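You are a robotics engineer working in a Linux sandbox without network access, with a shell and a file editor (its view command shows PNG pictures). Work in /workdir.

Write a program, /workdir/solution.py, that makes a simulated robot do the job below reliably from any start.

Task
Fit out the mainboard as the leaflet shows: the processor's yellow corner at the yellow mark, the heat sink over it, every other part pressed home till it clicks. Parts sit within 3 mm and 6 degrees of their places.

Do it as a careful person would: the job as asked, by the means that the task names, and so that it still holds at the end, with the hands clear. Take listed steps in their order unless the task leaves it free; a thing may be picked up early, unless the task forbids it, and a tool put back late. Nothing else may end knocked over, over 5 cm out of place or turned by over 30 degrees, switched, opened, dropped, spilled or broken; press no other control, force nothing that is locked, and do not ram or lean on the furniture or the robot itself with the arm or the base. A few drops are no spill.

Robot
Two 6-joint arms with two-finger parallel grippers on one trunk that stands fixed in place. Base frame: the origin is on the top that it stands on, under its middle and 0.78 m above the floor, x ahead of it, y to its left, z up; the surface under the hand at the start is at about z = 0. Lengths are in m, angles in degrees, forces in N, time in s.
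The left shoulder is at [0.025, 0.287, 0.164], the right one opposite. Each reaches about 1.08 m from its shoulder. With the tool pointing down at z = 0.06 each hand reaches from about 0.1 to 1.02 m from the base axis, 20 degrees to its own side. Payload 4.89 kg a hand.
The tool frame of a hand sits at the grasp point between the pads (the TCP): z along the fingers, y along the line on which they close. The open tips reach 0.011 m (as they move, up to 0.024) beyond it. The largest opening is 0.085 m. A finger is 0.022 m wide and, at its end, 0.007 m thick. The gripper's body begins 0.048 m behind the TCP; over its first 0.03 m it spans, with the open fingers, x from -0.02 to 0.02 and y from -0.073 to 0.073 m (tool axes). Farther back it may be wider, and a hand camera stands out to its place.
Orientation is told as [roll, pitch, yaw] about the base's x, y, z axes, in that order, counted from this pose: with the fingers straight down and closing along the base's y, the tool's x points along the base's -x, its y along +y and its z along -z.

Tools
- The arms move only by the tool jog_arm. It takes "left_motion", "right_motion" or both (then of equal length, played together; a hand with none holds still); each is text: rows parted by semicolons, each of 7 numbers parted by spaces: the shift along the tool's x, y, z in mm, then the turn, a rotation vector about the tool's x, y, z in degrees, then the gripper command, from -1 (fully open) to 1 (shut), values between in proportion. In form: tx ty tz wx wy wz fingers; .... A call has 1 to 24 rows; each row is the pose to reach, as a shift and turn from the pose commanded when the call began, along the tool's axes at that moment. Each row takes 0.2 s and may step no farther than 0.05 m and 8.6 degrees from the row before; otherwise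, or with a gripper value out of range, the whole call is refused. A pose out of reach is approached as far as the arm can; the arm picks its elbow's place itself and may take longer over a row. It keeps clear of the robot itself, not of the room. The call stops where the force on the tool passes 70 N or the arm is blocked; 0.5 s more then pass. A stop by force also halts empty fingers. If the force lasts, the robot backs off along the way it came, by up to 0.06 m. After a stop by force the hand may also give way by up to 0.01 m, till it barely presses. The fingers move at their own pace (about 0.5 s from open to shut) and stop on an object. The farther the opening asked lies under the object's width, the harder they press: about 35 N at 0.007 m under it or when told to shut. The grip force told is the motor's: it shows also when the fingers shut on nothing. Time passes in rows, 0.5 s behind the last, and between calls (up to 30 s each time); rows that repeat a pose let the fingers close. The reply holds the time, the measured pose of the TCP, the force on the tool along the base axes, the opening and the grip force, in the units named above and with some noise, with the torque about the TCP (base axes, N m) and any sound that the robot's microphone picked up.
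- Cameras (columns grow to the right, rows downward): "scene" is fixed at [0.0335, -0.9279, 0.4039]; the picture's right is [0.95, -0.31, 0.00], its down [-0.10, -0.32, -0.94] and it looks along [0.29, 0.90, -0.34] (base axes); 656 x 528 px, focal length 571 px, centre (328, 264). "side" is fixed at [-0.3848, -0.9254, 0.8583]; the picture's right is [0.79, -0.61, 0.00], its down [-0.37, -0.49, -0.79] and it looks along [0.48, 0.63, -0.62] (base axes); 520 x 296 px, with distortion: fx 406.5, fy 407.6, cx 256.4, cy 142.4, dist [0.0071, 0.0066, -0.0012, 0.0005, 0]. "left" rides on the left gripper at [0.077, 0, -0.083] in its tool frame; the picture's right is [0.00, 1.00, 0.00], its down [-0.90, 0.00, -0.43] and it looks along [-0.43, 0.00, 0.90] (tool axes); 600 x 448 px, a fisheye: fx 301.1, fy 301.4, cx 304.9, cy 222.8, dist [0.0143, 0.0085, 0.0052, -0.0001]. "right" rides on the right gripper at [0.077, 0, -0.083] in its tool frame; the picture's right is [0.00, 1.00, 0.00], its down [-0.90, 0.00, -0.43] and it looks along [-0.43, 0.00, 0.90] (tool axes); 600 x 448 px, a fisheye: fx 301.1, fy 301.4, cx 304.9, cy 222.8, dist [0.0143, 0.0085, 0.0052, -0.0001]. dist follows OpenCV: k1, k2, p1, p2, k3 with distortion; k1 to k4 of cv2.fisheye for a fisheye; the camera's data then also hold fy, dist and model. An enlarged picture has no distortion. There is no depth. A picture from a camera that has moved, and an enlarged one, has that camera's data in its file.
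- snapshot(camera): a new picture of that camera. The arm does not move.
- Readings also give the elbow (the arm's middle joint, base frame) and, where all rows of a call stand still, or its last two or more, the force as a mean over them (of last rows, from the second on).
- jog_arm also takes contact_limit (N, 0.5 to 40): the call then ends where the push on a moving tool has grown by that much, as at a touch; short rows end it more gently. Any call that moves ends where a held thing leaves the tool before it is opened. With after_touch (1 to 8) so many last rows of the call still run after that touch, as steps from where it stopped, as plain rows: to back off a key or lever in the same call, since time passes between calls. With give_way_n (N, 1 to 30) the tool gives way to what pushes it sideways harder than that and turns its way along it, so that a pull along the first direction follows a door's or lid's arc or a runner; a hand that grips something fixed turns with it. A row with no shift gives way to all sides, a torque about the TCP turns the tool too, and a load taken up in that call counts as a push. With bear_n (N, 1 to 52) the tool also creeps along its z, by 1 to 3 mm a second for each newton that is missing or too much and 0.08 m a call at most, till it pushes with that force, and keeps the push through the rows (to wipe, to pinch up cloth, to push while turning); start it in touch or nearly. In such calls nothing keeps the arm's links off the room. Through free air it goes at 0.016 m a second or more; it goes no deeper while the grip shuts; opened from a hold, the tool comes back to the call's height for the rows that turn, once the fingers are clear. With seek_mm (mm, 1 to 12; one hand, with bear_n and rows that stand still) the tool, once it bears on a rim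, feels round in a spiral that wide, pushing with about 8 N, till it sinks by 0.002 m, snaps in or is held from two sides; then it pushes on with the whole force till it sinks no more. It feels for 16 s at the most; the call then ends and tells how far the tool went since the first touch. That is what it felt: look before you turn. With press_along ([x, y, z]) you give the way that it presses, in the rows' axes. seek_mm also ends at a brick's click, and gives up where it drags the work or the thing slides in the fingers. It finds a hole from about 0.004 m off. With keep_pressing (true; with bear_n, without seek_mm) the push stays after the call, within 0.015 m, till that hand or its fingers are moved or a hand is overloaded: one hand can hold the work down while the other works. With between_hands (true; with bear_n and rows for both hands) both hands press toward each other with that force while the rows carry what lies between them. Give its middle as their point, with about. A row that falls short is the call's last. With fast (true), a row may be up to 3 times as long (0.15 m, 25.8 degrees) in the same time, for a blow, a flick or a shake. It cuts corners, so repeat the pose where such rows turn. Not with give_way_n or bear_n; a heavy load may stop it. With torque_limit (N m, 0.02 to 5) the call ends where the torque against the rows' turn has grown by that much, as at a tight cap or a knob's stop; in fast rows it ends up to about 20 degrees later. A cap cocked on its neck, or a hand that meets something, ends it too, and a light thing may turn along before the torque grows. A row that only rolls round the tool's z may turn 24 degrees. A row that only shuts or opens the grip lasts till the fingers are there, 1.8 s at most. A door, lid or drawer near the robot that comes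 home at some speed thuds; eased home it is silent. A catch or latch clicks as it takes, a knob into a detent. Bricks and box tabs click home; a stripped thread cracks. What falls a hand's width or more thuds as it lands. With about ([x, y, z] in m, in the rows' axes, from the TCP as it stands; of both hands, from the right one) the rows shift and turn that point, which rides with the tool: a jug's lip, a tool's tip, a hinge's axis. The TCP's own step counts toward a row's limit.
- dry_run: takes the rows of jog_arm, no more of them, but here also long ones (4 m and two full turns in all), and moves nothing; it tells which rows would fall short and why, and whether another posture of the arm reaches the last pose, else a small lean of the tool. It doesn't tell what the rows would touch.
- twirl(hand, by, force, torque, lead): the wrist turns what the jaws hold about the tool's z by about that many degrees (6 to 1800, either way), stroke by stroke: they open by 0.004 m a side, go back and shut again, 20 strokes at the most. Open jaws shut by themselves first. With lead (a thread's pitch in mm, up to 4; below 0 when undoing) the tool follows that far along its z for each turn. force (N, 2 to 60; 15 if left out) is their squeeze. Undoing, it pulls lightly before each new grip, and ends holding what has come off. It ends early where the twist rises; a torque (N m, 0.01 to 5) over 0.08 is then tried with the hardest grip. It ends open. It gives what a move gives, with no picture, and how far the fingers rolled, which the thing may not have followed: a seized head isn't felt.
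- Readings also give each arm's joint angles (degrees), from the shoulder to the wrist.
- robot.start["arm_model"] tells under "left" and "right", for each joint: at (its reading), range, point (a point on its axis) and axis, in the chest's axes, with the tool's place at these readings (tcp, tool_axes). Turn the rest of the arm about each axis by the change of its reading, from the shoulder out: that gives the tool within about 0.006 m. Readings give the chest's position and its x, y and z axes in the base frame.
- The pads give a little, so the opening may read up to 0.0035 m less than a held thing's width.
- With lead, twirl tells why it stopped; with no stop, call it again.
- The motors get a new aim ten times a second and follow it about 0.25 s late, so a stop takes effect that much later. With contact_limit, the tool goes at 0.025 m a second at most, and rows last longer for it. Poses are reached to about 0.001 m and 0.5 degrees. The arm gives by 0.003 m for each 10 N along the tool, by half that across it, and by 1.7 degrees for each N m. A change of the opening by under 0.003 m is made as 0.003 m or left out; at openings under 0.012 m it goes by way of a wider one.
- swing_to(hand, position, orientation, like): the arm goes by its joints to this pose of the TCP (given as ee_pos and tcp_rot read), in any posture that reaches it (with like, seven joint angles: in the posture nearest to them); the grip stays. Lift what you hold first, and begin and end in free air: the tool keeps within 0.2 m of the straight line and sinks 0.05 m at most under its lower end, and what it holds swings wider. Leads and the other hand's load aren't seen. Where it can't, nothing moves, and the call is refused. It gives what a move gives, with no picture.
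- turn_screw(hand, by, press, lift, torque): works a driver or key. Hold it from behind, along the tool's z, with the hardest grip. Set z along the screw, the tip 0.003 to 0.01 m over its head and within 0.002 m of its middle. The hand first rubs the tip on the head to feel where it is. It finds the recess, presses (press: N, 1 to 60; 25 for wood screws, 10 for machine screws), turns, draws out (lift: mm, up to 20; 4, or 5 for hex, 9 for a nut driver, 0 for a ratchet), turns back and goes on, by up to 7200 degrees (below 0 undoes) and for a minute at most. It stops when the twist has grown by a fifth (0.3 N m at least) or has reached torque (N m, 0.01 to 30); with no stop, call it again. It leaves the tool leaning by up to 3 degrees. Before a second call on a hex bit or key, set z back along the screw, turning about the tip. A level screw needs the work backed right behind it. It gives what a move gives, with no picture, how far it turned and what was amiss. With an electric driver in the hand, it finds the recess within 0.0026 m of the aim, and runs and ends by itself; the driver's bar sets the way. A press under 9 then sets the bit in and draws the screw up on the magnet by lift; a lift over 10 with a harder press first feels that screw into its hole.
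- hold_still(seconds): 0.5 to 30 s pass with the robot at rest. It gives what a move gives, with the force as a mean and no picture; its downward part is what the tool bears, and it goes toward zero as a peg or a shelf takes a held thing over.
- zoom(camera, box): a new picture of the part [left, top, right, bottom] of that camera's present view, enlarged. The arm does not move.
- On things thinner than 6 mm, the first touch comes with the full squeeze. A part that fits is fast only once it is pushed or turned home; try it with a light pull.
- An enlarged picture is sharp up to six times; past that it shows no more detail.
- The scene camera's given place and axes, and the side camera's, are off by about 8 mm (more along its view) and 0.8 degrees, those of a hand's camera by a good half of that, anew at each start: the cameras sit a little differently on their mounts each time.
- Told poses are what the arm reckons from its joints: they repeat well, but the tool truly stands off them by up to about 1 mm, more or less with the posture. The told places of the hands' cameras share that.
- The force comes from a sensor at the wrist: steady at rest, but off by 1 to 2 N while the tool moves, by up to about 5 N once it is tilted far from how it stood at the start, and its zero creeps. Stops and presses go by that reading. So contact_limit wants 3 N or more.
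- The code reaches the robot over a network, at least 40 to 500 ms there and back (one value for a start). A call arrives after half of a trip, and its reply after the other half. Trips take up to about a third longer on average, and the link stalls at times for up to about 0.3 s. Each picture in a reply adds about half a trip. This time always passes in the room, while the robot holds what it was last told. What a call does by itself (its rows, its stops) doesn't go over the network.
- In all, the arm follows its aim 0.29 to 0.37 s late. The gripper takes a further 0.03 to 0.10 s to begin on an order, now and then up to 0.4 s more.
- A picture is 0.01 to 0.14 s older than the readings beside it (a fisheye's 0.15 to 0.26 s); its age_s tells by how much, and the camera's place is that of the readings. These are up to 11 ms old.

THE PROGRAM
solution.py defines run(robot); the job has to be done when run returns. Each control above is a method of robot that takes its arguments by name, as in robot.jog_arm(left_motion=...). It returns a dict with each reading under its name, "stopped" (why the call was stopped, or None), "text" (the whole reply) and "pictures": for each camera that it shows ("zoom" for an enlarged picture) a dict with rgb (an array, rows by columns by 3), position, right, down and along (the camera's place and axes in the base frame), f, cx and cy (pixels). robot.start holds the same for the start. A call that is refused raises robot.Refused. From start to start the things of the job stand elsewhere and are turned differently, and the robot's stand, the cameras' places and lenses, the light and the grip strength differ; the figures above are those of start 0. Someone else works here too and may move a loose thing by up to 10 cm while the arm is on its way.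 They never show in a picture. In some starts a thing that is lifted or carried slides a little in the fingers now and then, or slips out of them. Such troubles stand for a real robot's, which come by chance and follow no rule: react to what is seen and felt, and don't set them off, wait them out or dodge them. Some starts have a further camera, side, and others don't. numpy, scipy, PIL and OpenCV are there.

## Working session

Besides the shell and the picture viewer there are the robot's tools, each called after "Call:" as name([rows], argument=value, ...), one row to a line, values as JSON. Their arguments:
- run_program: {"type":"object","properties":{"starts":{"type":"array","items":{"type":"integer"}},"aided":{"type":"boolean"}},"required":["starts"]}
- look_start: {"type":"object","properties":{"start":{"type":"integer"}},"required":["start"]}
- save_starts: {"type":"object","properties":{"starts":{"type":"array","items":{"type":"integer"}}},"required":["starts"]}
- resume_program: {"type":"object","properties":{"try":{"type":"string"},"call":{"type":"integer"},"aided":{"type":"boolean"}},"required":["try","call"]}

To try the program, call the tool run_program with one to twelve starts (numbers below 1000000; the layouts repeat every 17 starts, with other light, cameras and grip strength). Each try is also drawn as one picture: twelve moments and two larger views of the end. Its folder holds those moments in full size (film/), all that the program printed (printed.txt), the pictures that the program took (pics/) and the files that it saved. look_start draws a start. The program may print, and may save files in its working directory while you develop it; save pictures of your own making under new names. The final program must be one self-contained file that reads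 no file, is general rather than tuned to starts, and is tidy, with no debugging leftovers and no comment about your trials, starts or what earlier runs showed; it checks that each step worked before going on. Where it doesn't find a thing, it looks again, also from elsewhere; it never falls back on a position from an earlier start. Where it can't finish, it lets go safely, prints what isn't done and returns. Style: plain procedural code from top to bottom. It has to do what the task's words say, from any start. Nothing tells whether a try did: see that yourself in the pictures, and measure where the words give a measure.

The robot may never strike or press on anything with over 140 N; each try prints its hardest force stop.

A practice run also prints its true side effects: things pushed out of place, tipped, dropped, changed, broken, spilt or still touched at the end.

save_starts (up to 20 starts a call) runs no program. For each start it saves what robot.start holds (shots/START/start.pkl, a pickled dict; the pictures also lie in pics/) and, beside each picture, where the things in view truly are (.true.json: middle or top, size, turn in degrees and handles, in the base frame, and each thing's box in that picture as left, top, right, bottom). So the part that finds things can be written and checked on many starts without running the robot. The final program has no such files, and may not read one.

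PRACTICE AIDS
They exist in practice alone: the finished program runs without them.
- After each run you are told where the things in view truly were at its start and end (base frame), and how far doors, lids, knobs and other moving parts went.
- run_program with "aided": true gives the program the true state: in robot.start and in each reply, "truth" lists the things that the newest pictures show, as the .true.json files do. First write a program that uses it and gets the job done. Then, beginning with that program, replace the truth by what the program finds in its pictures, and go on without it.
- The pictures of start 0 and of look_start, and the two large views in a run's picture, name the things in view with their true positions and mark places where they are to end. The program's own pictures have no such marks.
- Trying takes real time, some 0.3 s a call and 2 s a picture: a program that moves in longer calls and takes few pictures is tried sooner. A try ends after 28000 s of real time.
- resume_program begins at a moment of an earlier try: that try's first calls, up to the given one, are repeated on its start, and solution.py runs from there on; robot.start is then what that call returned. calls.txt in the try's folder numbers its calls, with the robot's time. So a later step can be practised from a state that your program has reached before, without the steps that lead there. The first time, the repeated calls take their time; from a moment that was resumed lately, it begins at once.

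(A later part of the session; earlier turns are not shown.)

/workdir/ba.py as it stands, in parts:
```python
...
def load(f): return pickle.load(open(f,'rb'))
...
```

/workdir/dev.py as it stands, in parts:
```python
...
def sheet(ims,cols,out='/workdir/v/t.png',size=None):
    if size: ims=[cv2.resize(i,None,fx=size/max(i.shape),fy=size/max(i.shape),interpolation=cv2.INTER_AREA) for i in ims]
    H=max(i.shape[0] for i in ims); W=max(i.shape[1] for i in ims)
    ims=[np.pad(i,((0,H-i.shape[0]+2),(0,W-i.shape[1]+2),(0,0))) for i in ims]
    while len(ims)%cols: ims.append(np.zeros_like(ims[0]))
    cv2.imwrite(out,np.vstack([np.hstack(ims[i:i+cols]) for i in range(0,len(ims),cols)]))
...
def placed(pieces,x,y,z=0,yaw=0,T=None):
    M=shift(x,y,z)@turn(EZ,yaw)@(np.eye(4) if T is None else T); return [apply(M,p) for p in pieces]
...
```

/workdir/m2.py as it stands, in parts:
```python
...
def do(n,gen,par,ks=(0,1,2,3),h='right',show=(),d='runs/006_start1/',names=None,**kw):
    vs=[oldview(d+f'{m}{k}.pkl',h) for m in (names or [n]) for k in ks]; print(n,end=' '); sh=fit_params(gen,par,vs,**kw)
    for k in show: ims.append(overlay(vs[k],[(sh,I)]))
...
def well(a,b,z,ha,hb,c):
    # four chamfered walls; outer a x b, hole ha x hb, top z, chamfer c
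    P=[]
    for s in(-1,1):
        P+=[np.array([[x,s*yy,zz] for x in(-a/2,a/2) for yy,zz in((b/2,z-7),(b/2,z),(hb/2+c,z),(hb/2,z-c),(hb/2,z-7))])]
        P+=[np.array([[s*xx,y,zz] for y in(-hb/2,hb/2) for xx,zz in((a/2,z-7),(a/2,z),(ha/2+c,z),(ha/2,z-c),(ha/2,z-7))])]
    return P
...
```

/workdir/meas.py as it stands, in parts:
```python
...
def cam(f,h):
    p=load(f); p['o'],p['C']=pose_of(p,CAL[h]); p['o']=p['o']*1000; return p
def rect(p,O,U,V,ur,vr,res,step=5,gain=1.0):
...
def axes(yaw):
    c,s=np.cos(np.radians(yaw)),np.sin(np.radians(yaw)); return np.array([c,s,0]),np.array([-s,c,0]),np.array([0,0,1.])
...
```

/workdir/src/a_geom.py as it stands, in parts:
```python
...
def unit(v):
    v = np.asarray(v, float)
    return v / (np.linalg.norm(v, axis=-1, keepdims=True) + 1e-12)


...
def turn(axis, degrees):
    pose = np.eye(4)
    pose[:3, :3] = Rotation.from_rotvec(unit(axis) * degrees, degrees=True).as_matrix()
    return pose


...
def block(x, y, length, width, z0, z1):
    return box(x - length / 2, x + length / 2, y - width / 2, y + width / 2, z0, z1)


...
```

View /workdir/v/t.png

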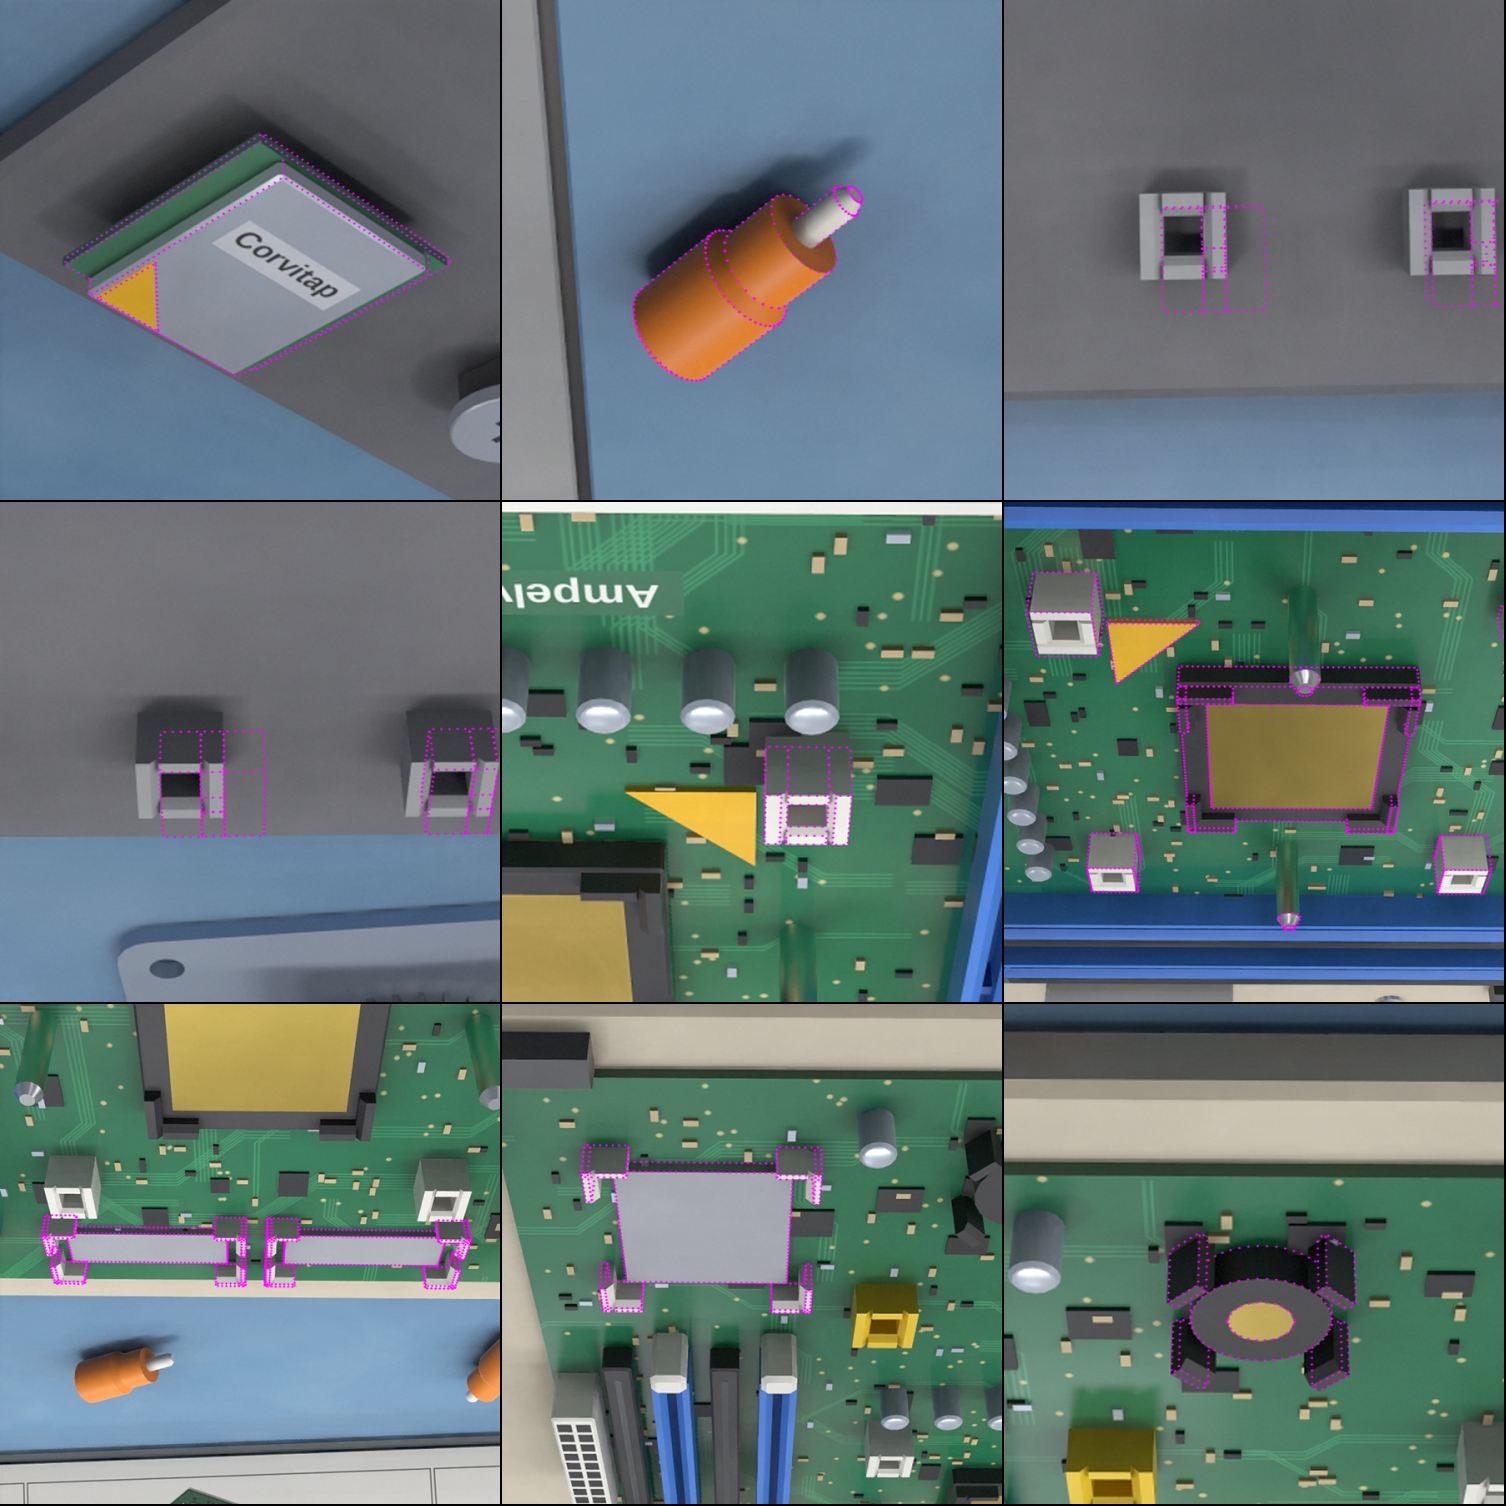

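```bash
cd /workdir
python3 - <<'E'
from meas import *
d='runs/007_start1/'; d6='runs/006_start1/'
X,Y,Z=axes(0.0); O=np.array([394.7,0,0])
def top(n,z,xr,yr,res,step=5,gain=1.5,d=d,O=O,h='left'):
    return rect(cam(d+n+'.pkl',h),O+Z*z,X,Y,xr,yr,res,step,gain)
ims=[top('memA0',20,(30,80),(45,105),0.1),top('memB0',20,(-95,-45),(45,105),0.1),top('slotA0',22,(-160,-90),(35,115),0.125),
top('memC0',20,(30,80),(-105,-45),0.1),top('slotB0',22,(-125,-75),(-30,30),0.1),top('hold0',15,(430,510),(200,340),0.22,10,O=0*O)]
sheet(ims,3)
ims=[top('blue0',16,(340,450),(335,520),0.22,10,d=d6,O=0*O),top('yel0',16,(190,300),(360,490),0.16,10,d=d6,O=0*O),top('board0',12,(-170,100),(-140,140),0.35,20,d=d6)]
sheet(ims,3,'v/t2.png')
E
```

```text
(no output)
```

View /workdir/v/t.png

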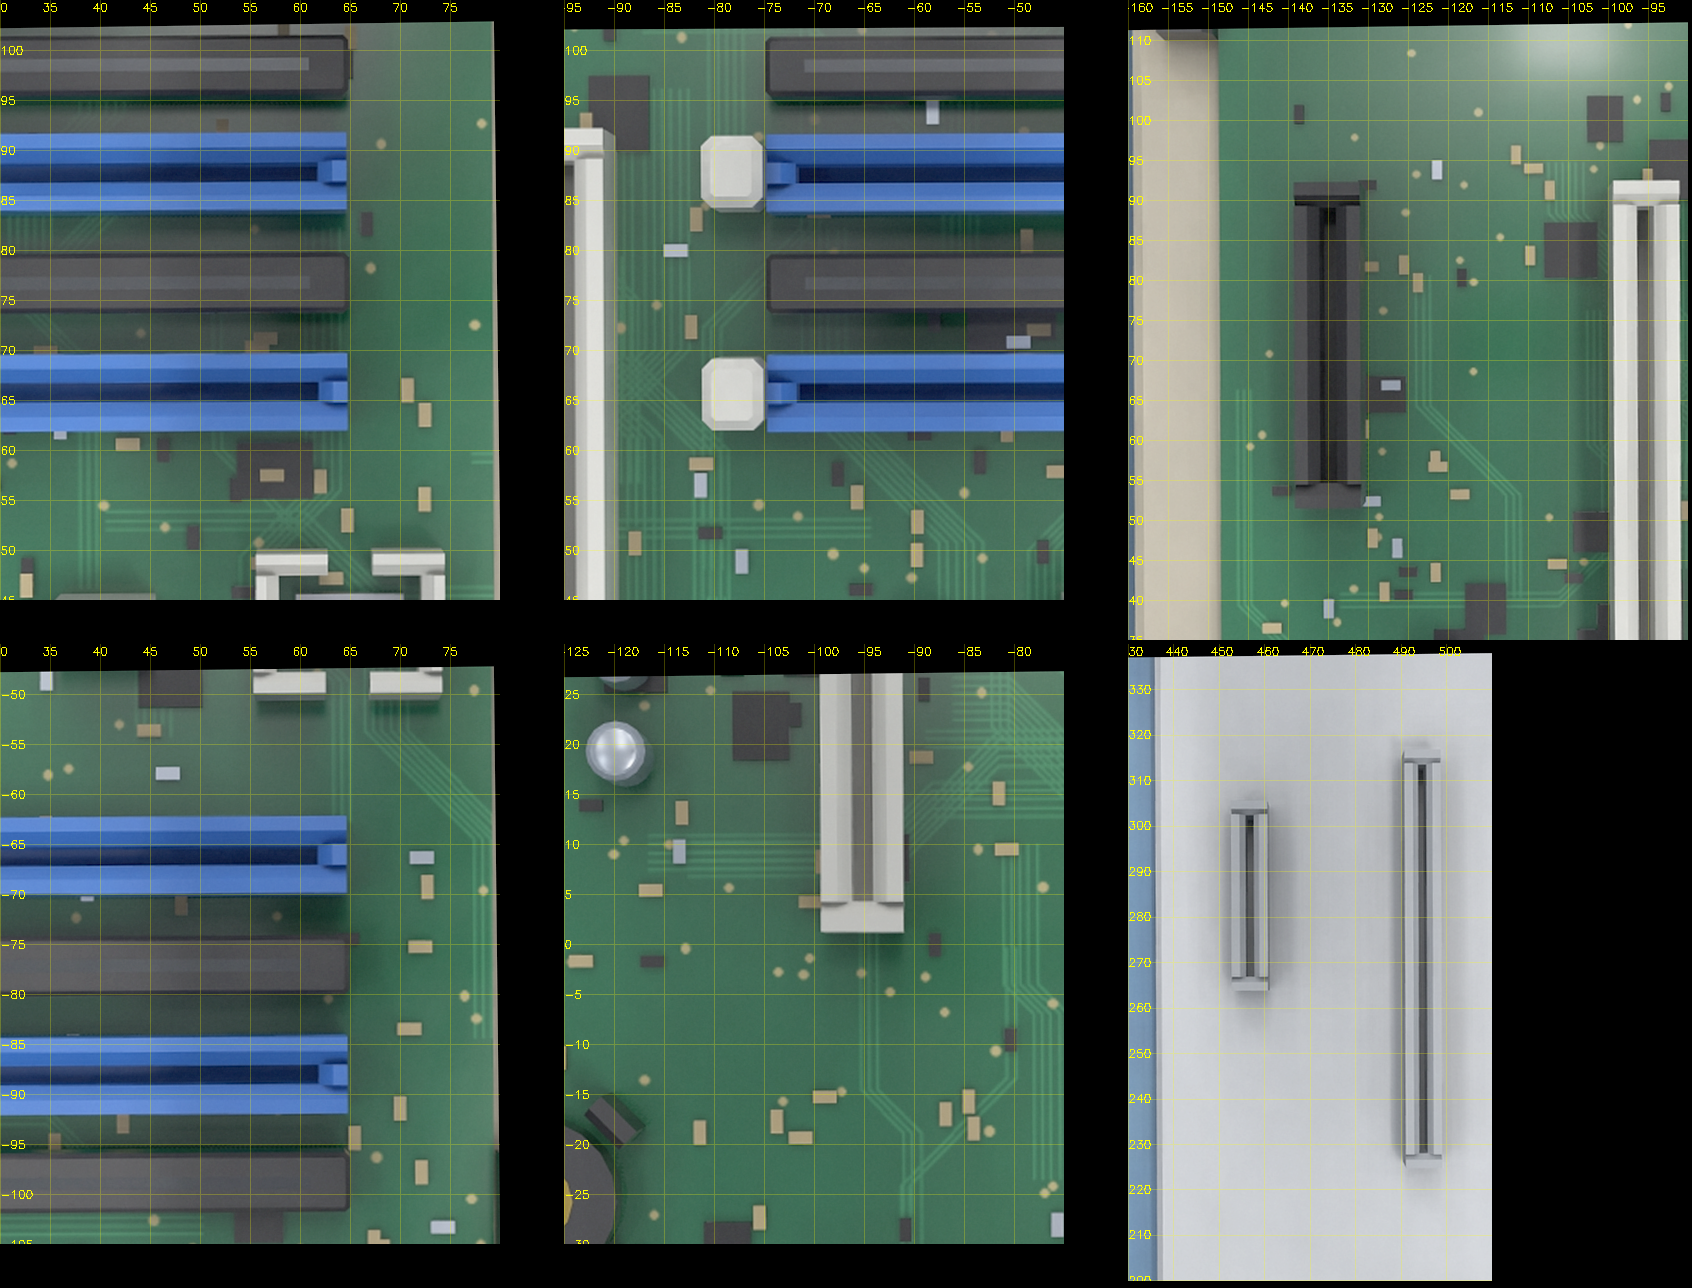

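View /workdir/v/t2.png

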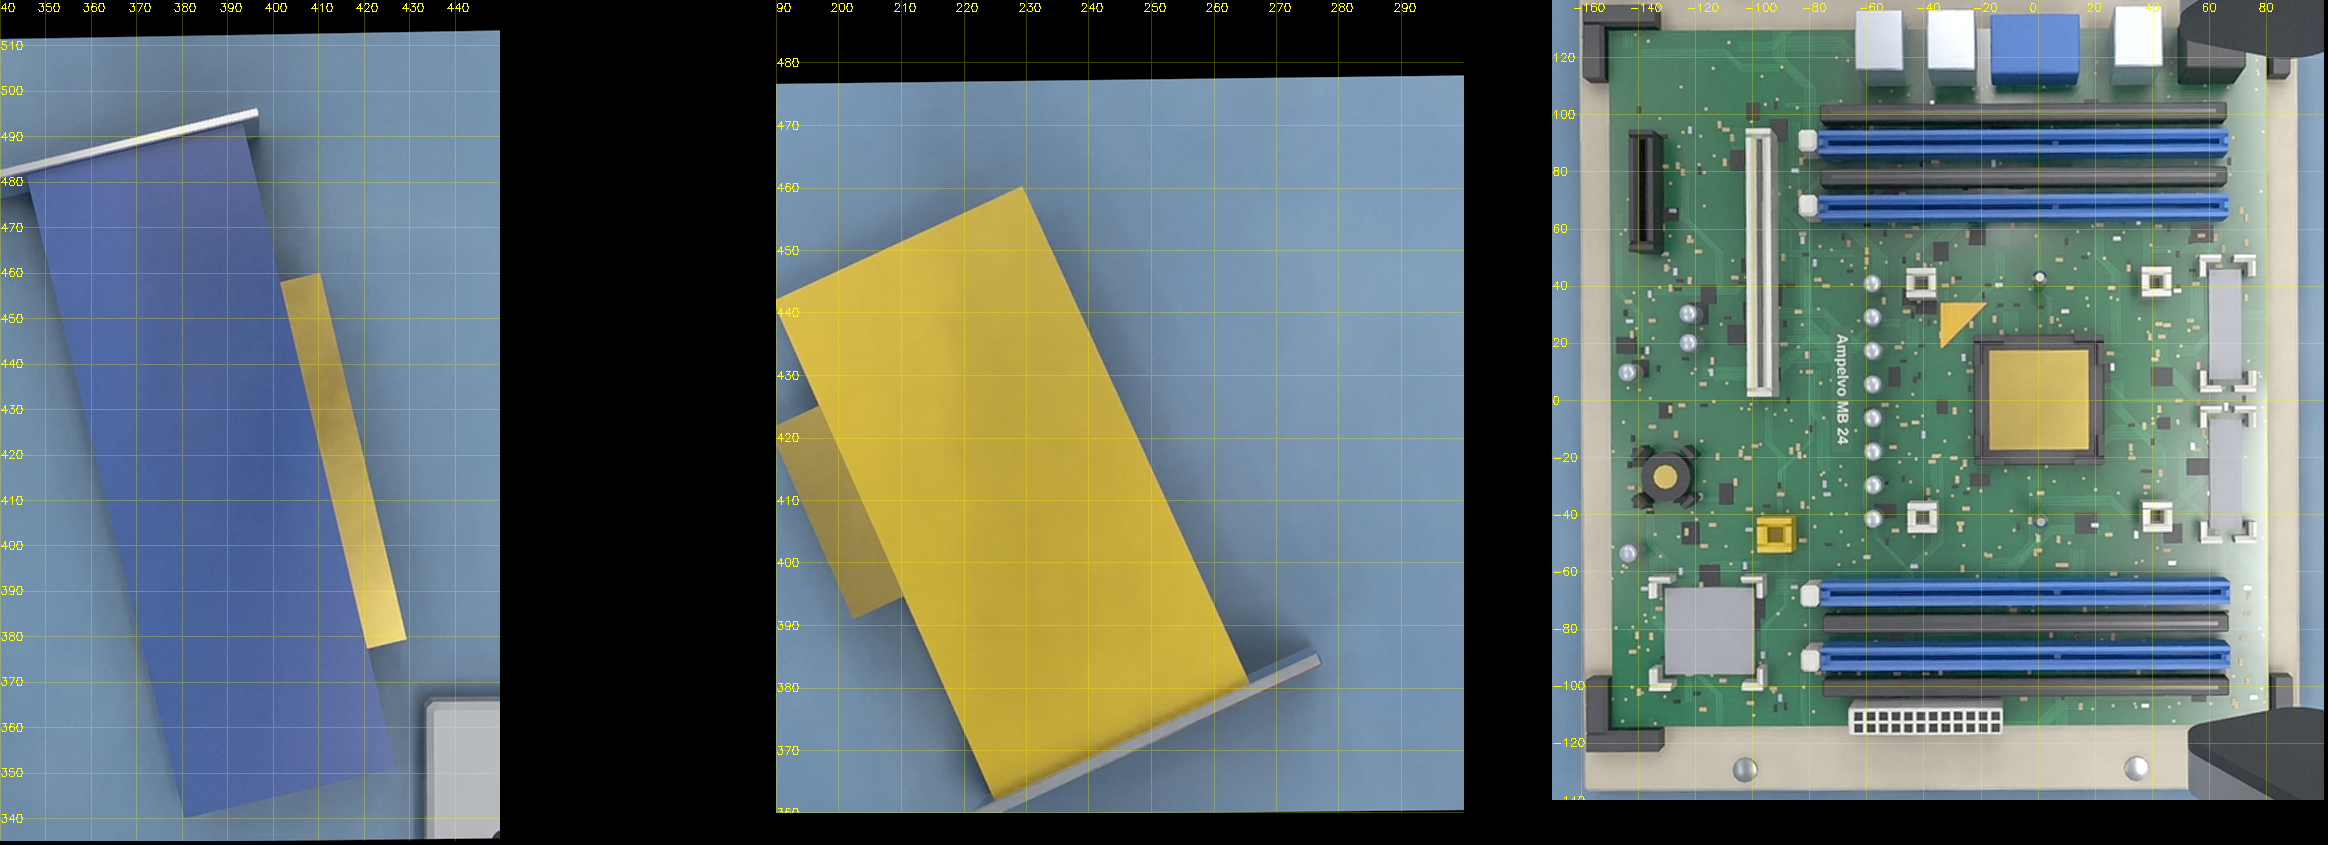

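```bash
cd /workdir; cat > m3.py <<'E'
from m2 import *
D='runs/007_start1/'; kw=dict(h='left',d=D); R=(1.5,1,.7,.5,.4)
def sl(x,y,l,w,z,z0=12,yaw=0): return placed([block(0,0,l,w,z0,z)],x,y,0,yaw)
do('mem',lambda x,y,y2,l,w,z,lz,lx: [p for yy in(y,y2) for p in sl(x,yy,l,w,z)+[block(lx,yy,6,7,12,lz)]],dict(x=389.7,y=66,y2=88,l=139.8,w=7.8,z=20,lz=23,lx=316.5),names=['memA','memB'],show=(6,),reaches=R,**kw)
do('slot',lambda x,y,l,w,z,x2,y2,l2,z2: sl(x,y,l,w,z,yaw=90)+sl(x2,y2,l2,w,z2,yaw=90),dict(x=299.6,y=46.9,l=91,w=8.3,z=22,x2=259.6,y2=72,l2=40.6,z2=22),names=['slotA','slotB'],show=(1,),reaches=R,**kw)
do('hold',lambda x,y,l,w,z,x2,y2,l2,z0,yaw,px,py,pa,pb: sl(x,y,l,w,z,z0,90+yaw)+sl(x2,y2,l2,w,z,z0,90+yaw)+placed([block(0,0,pa,pb,0,z0)],px,py,0,yaw),dict(x=494.5,y=271,l=91,w=8.3,z=16,x2=456.5,y2=284.5,l2=41,z0=7,yaw=.3,px=476,py=280,pa=80,pb=170),ks=(0,1,2),show=(1,),reaches=(2.5,)+R,**kw)
do('sock',lambda x,y,yaw,z,a,h,c,p,a2: placed(well(a2,a2,z,h+1,h+1,c),x,y-p,0,yaw)+placed(well(a,a,z,h,h,c),x,y,0,yaw),dict(x=379.2,y=-253,yaw=0,z=17,a=10.6,h=4.8,c=1.3,p=36,a2=10.6),ks=(0,1,3),show=(0,1),reaches=(2,1.5,1,.7,.5))
def card(x,y,z,yaw,pit,rol,tab,th,y0,y1,top,b0,b1,bx0,bx1,bt):
    P=[box(-.8,.8,-tab/2,tab/2,0,th),box(-.8,.8,y0,y1,th,top),box(bx0,bx1,y1,y1+bt,b0,b1)]
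    return placed(P,x,y,z,yaw,turn(EX,pit)@turn(EY,rol-90))
do('blue',card,dict(x=419.7,y=419.7,z=15.2,yaw=13,pit=0,rol=0,tab=83,th=9,y0=-64,y1=77,top=57,b0=6,b1=68,bx0=-16,bx1=2,bt=1.5),h='left',show=(1,),reaches=(3,2.5)+R)
do('yel',card,dict(x=195.3,y=406.5,z=15.2,yaw=204.5,pit=0,rol=0,tab=33,th=9,y0=-37,y1=52,top=53,b0=6,b1=65,bx0=-16,bx1=2,bt=1.5),h='left',show=(2,),reaches=(3,2.5)+R)
def rack(x,y,yaw,p,l,t,z0,z1,wl,sz,sl_,pz,pa,pb):
    P=[block(0,0,pa,pb,0,pz)]
    for k in range(4):
        yy=(k-1.5)*p; P+=[box(-l/2,-l/2+wl,yy-t/2,yy+t/2,z0,z1),box(-l/2+wl,l/2,yy-t/2,yy+t/2,z0,z1),block(0,yy,sl_,7.8,pz,sz)]
    return placed(P,x,y,0,yaw)
do('mem',rack,dict(x=330,y=243.5,yaw=-4,p=27,l=133,t=5,z0=17,z1=44,wl=20,sz=15,sl_=140,pz=7,pa=156,pb=112),h='left',show=(1,2),reaches=(2,)+R)
sheet(ims,3,size=560)
E
python3 m3.py
```

```text
mem {'x': 389.47, 'y': 65.84, 'y2': 87.87, 'l': 139.62, 'w': 7.69, 'z': 20.93, 'lz': 22.83, 'lx': 316.61} score 0.83
slot {'x': 299.53, 'y': 46.87, 'l': 91.04, 'w': 8.21, 'z': 22.08, 'x2': 259.56, 'y2': 71.8, 'l2': 40.87, 'z2': 21.88} score 0.77
hold {'x': 494.69, 'y': 270.99, 'l': 91.41, 'w': 7.98, 'z': 16.86, 'x2': 456.65, 'y2': 284.82, 'l2': 41.49, 'z0': 8.07, 'yaw': 0.26, 'px': 475.38, 'py': 279.46, 'pa': 78.14, 'pb': 170.86} score 0.73
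sock {'x': 379.56, 'y': -253.32, 'yaw': 0.2, 'z': 16.52, 'a': 11.47, 'h': 4.83, 'c': 1.06, 'p': 35.97, 'a2': 11.38} score 0.64
blue {'x': 420.19, 'y': 419.31, 'z': 12.09, 'yaw': 13.46, 'pit': 1.94, 'rol': -0.27, 'tab': 84.08, 'th': 9.0, 'y0': -63.79, 'y1': 78.32, 'top': 58.01, 'b0': 5.21, 'b1': 69.74, 'bx0': -15.03, 'bx1': 2.58, 'bt': 1.82} score 0.78
yel {'x': 194.57, 'y': 406.12, 'z': 11.43, 'yaw': 204.71, 'pit': 3.44, 'rol': 0.09, 'tab': 34.08, 'th': 8.95, 'y0': -35.98, 'y1': 52.86, 'top': 54.03, 'b0': 5.03, 'b1': 65.54, 'bx0': -14.85, 'bx1': 2.55, 'bt': 2.08} score 0.85
mem {'x': 329.54, 'y': 243.43, 'yaw': -3.87, 'p': 26.94, 'l': 131.96, 't': 5.25, 'z0': 16.86, 'z1': 43.32, 'wl': 20.21, 'sz': 15.96, 'sl_': 140.5, 'pz': 6.37, 'pa': 156.23, 'pb': 112.21} score 0.66
```

View /workdir/v/t.png

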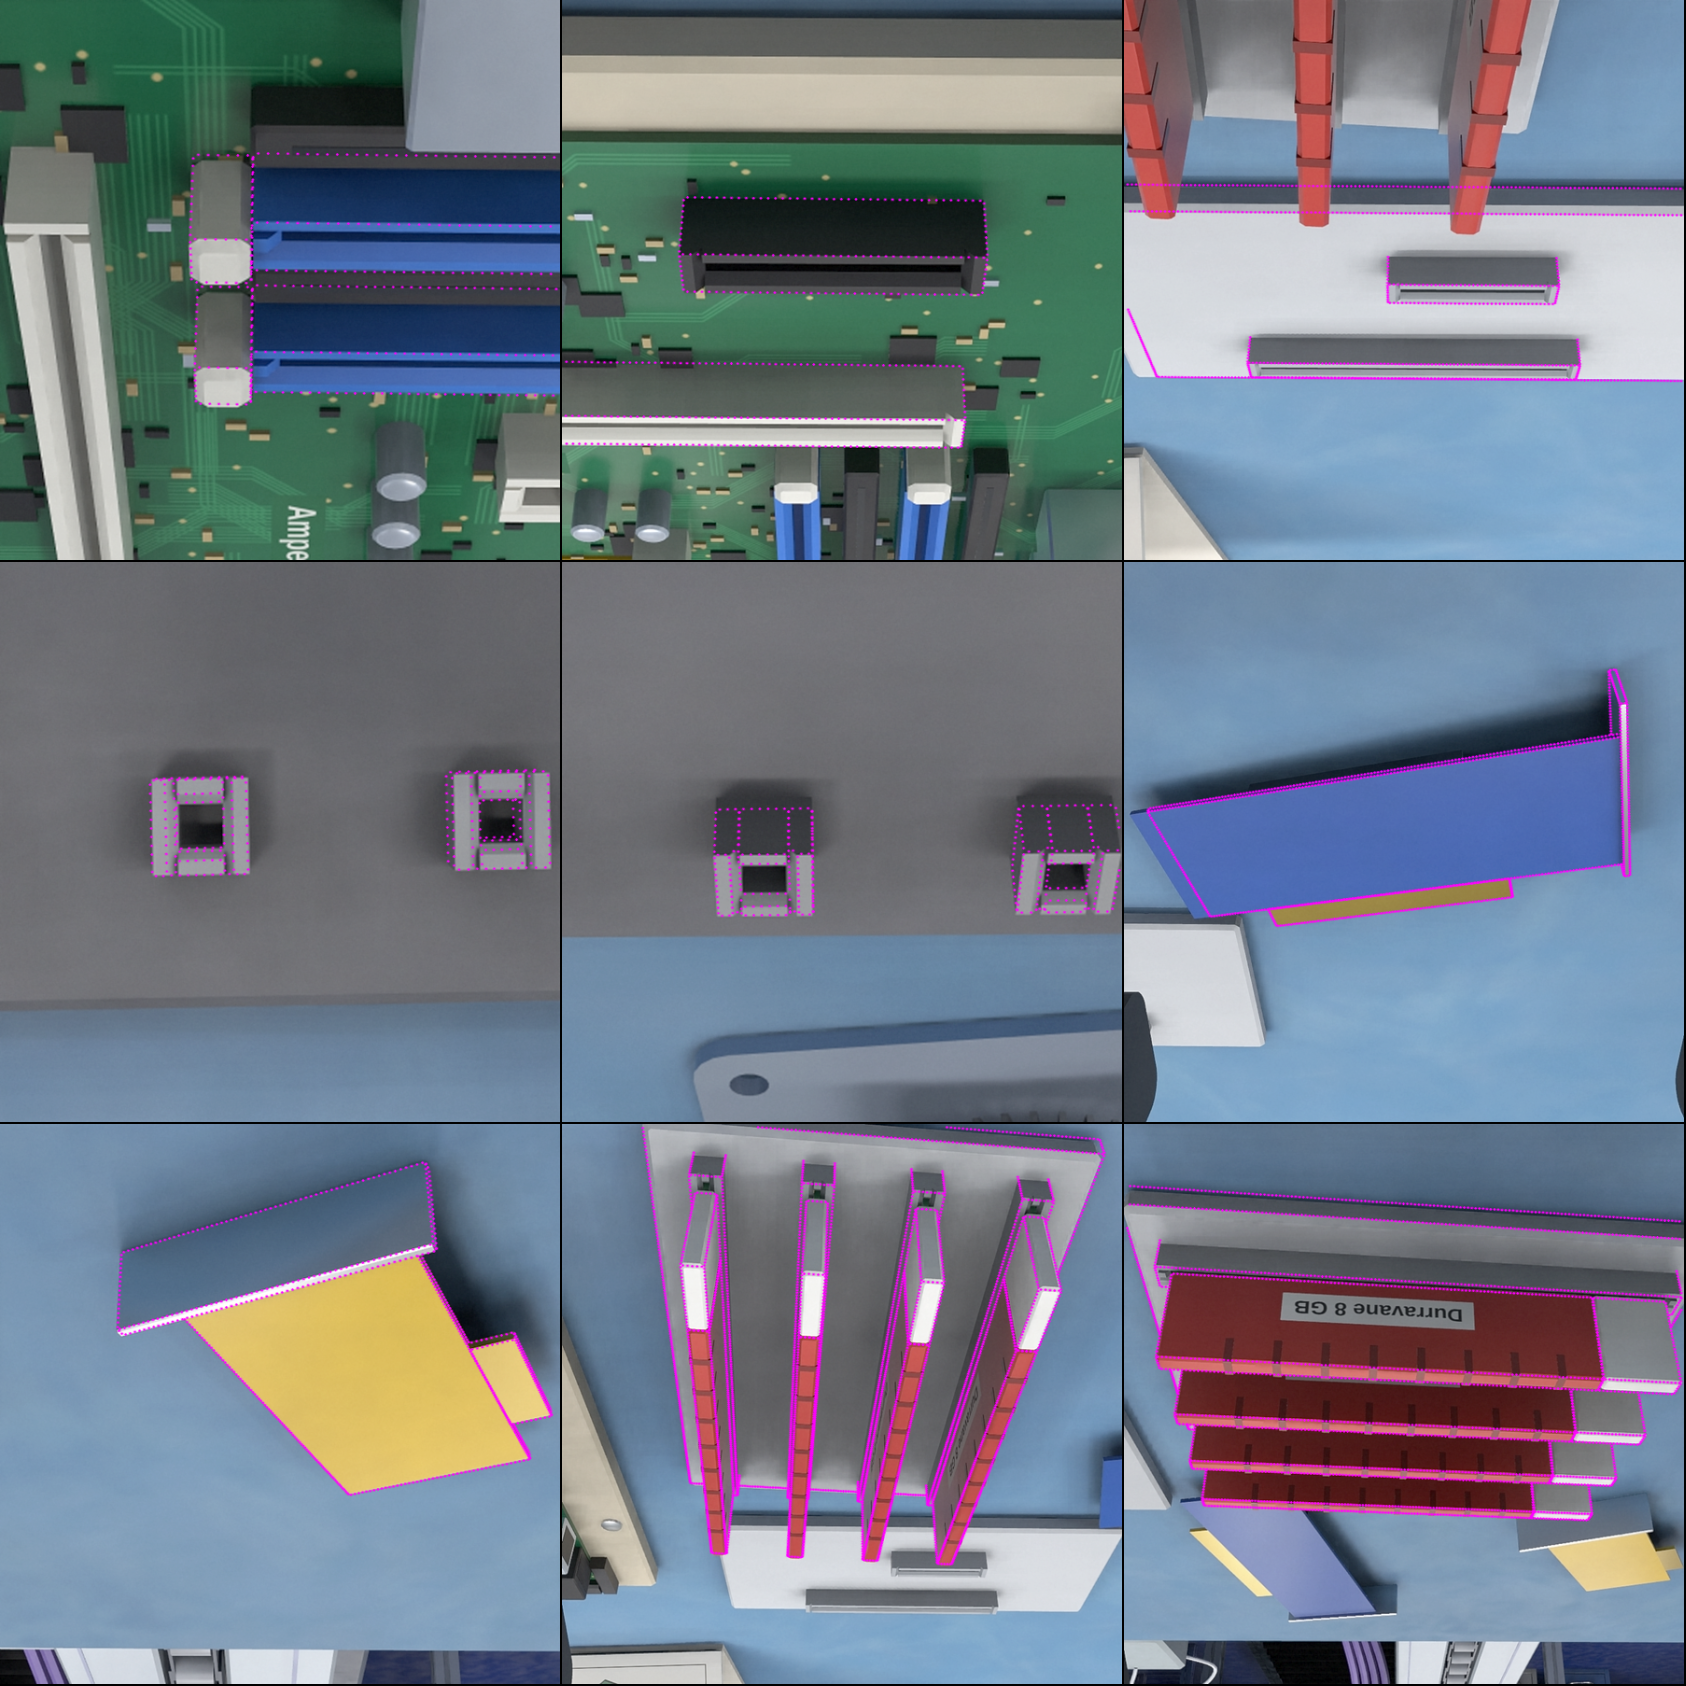

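```bash
cd /workdir
python3 - <<'E'
import json,glob,pickle,numpy as np
from dev import *
for s in range(17):
    j=json.load(open(f'shots/{s}/pics/000_scene.true.json'))
    out=[]
    for t in j['things']:
        c=np.array(t['centre'])*1000; d=np.hypot(c[0]-60,abs(c[1])-420)
        if 'memory' in t['name'] and t['tilt']==0: continue
        if d<230 or c[0]>560 or c[0]<200 or c[1]<-480 or t['tilt'] not in(0,90) or (t['tilt']==0)!=(t['name'].split()[0] not in('push','beeper','regulator')): out.append('%s(%d,%d,%d t%d d%d)'%(t['name'][:4],*c,t['tilt'],d))
    print(s,' '.join(out))
def ik(hand,T):
    m=np.array([1,-1 if hand=='left' else 1,1]); x,z,p=T[:3,0]*m,T[:3,2]*m,T[:3,3]*m
    w=p-242.1*z-[60,-420,164]; r=np.hypot(*w[:2]); q1=np.arctan2(w[1],w[0])-np.arcsin(134/r)
    u=np.array([np.cos(q1),np.sin(q1),0]); n=np.array([-u[1],u[0],0]); a=unit(np.cross(n,z)); j=w+100*a
    h,v=j@u,j[2]; d=np.hypot(h,v); A,B=426.2,392
    q3=np.arccos((d*d-A*A-B*B)/(2*A*B)); q2=np.arctan2(h,v)-np.arctan2(B*np.sin(q3),A+B*np.cos(q3))
    q4=q2+q3+np.arctan2(-a[2],-a@u); q5=np.arccos(n@z); q6=np.arctan2(np.cross(a,x)@z,a@x)
    return np.degrees([q1,q2,q3,q4,q5,q6])
for h in('left','right'):
  for i in (0,2,4,8,11,12,13):
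    p=pickle.load(open(f'runs/005_start1/{h}{i}.pkl','rb')); t,R=p[h+'_pose']; T=np.eye(4); T[:3,:3]=R; T[:3,3]=t*1000
    print(h,ik(h,T),np.delete(p[h+'_q'],2))
E
```

```text
0 chip(309,-400,13 t11 d249) regu(339,-170,12 t71 d374) beep(634,-313,7 t90 d583) push(210,-436,7 t90 d150)
1 chip(149,-237,9 t0 d203) regu(378,-187,14 t71 d394) push(197,-70,7 t90 d375)
2 regu(341,-176,12 t85 d372) regu(423,-326,11 t87 d374) push(577,-356,7 t90 d520) proc(642,-230,8 t0 d612)
3 chip(127,-291,9 t0 d145) regu(331,-380,20 t0 d273) beep(167,-374,7 t90 d116) push(212,-287,7 t90 d201) proc(396,-514,8 t0 d348)
4 chip(117,-258,9 t0 d171) regu(185,-105,7 t90 d338) regu(331,-330,20 t0 d285) push(99,-61,7 t90 d361) push(574,-401,7 t90 d514)
5 chip(152,-533,9 t0 d145) regu(324,-340,20 t0 d275) coin(273,-370,17 t0 d218) beep(188,-352,7 t90 d144) push(146,-113,7 t90 d318) push(258,-533,7 t90 d227) push(462,-544,7 t90 d420) proc(585,-441,8 t0 d525)
6 proc(243,-289,17 t0 d225) chip(200,-405,13 t16 d140) coin(245,-347,17 t0 d198) beep(199,-207,7 t90 d254) push(175,-292,7 t90 d172) push(107,-91,7 t90 d332) push(483,-520,7 t90 d434)
7 regu(311,-255,20 t0 d300) regu(392,-327,12 t71 d344) push(261,-402,9 t98 d201) push(217,-436,7 t90 d157) push(162,-77,7 t90 d357) proc(603,-313,8 t0 d553)
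8 chip(211,-394,16 t21 d153) coin(230,-280,17 t0 d220) push(39,-207,7 t90 d214)
9 regu(376,-148,13 t56 d416) regu(380,-255,20 t0 d360) push(577,-406,7 t90 d517) push(189,-116,7 t90 d330) push(254,-203,10 t56 d291) push(123,-259,7 t90 d172) proc(699,-243,8 t0 d663)
10 chip(248,-363,17 t0 d196) regu(323,-238,20 t0 d319) regu(247,-445,7 t90 d188) push(104,-125,7 t90 d298) push(579,-365,7 t90 d521)
11 chip(269,-392,17 t0 d210) regu(321,-286,20 t0 d293) regu(335,-456,11 t81 d277) push(193,-128,7 t90 d320) push(670,-240,7 t90 d636)
12 regu(374,-300,11 t95 d336) coin(230,-280,17 t0 d220) push(111,5,7 t90 d418) push(158,-140,7 t90 d296)
13 chip(132,-272,9 t0 d164) regu(409,-253,13 t63 d386) beep(486,-501,7 t90 d433) push(694,-347,7 t90 d638) push(159,-333,7 t90 d131) proc(574,-355,8 t0 d518)
14 chip(147,-216,9 t0 d221) beep(243,-423,7 t90 d183) push(179,-11,7 t90 d425) push(169,-329,7 t90 d141) push(186,-83,7 t90 d359)
15 roun(561,-250,18 t0 d529) chip(210,-405,9 t0 d150) regu(331,-250,20 t0 d319) push(171,-244,7 t90 d208) push(452,-142,14 t119 d480) proc(568,-385,8 t0 d509)
16 roun(563,-315,18 t0 d513) regu(392,-410,11 t95 d332) beep(191,-359,7 t90 d144) push(127,-174,7 t90 d254) proc(655,-423,8 t0 d595)
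left [31.15 20.68 97.27 96.1  77.34 28.87] [31.1 20.7 97.1 95.9 77.4 28.9]
left [ 39.24   7.48 116.48 123.96  90.    -5.46] [ 39.2   7.4 116.4 123.8  90.   -5.5]
left [ 37.61   9.56 113.97 123.37  90.32 -97.29] [ 37.6   9.5 113.9 123.2  90.4 -97.3]
left [ 39.43  11.84 111.19 123.02  89.8  174.43] [ 39.5  11.8 111.  122.8  89.8 174.5]
left [ 51.79   6.41 126.94 146.03 105.73  50.05] [ 51.8   6.3 126.9 145.9 105.7  50. ]
left [45.65 24.76 91.03 94.88 96.89 45.2 ] [45.7 24.8 90.8 94.7 96.9 45.2]
left [ 24.11   3.67 124.66 127.49  68.01  25.39] [ 24.1   3.6 124.5 127.2  68.   25.4]
right [31.2  20.7  97.24 96.11 77.29 28.56] [31.2 20.7 97.1 96.  77.3 28.6]
right [ 41.55  10.28 113.01 123.    90.22  86.65] [ 41.6  10.2 112.9 122.9  90.2  86.7]
right [ 39.47  11.85 111.13 122.88  89.91 174.67] [ 39.5  11.8 111.  122.7  89.9 174.7]
right [ 37.53   9.42 114.18 123.53  90.21 -97.27] [ 37.5   9.4 114.1 123.3  90.2 -97.3]
right [ 51.82   6.34 127.09 146.18 105.93  49.97] [ 51.8   6.2 127.  146.  105.9  50. ]
right [ 23.8    3.55 124.97 127.63  67.71  25.74] [ 23.8   3.4 124.9 127.5  67.7  25.7]
right [45.94 24.76 90.94 94.85 97.2  45.38] [45.9 24.8 90.8 94.7 97.2 45.4]
```

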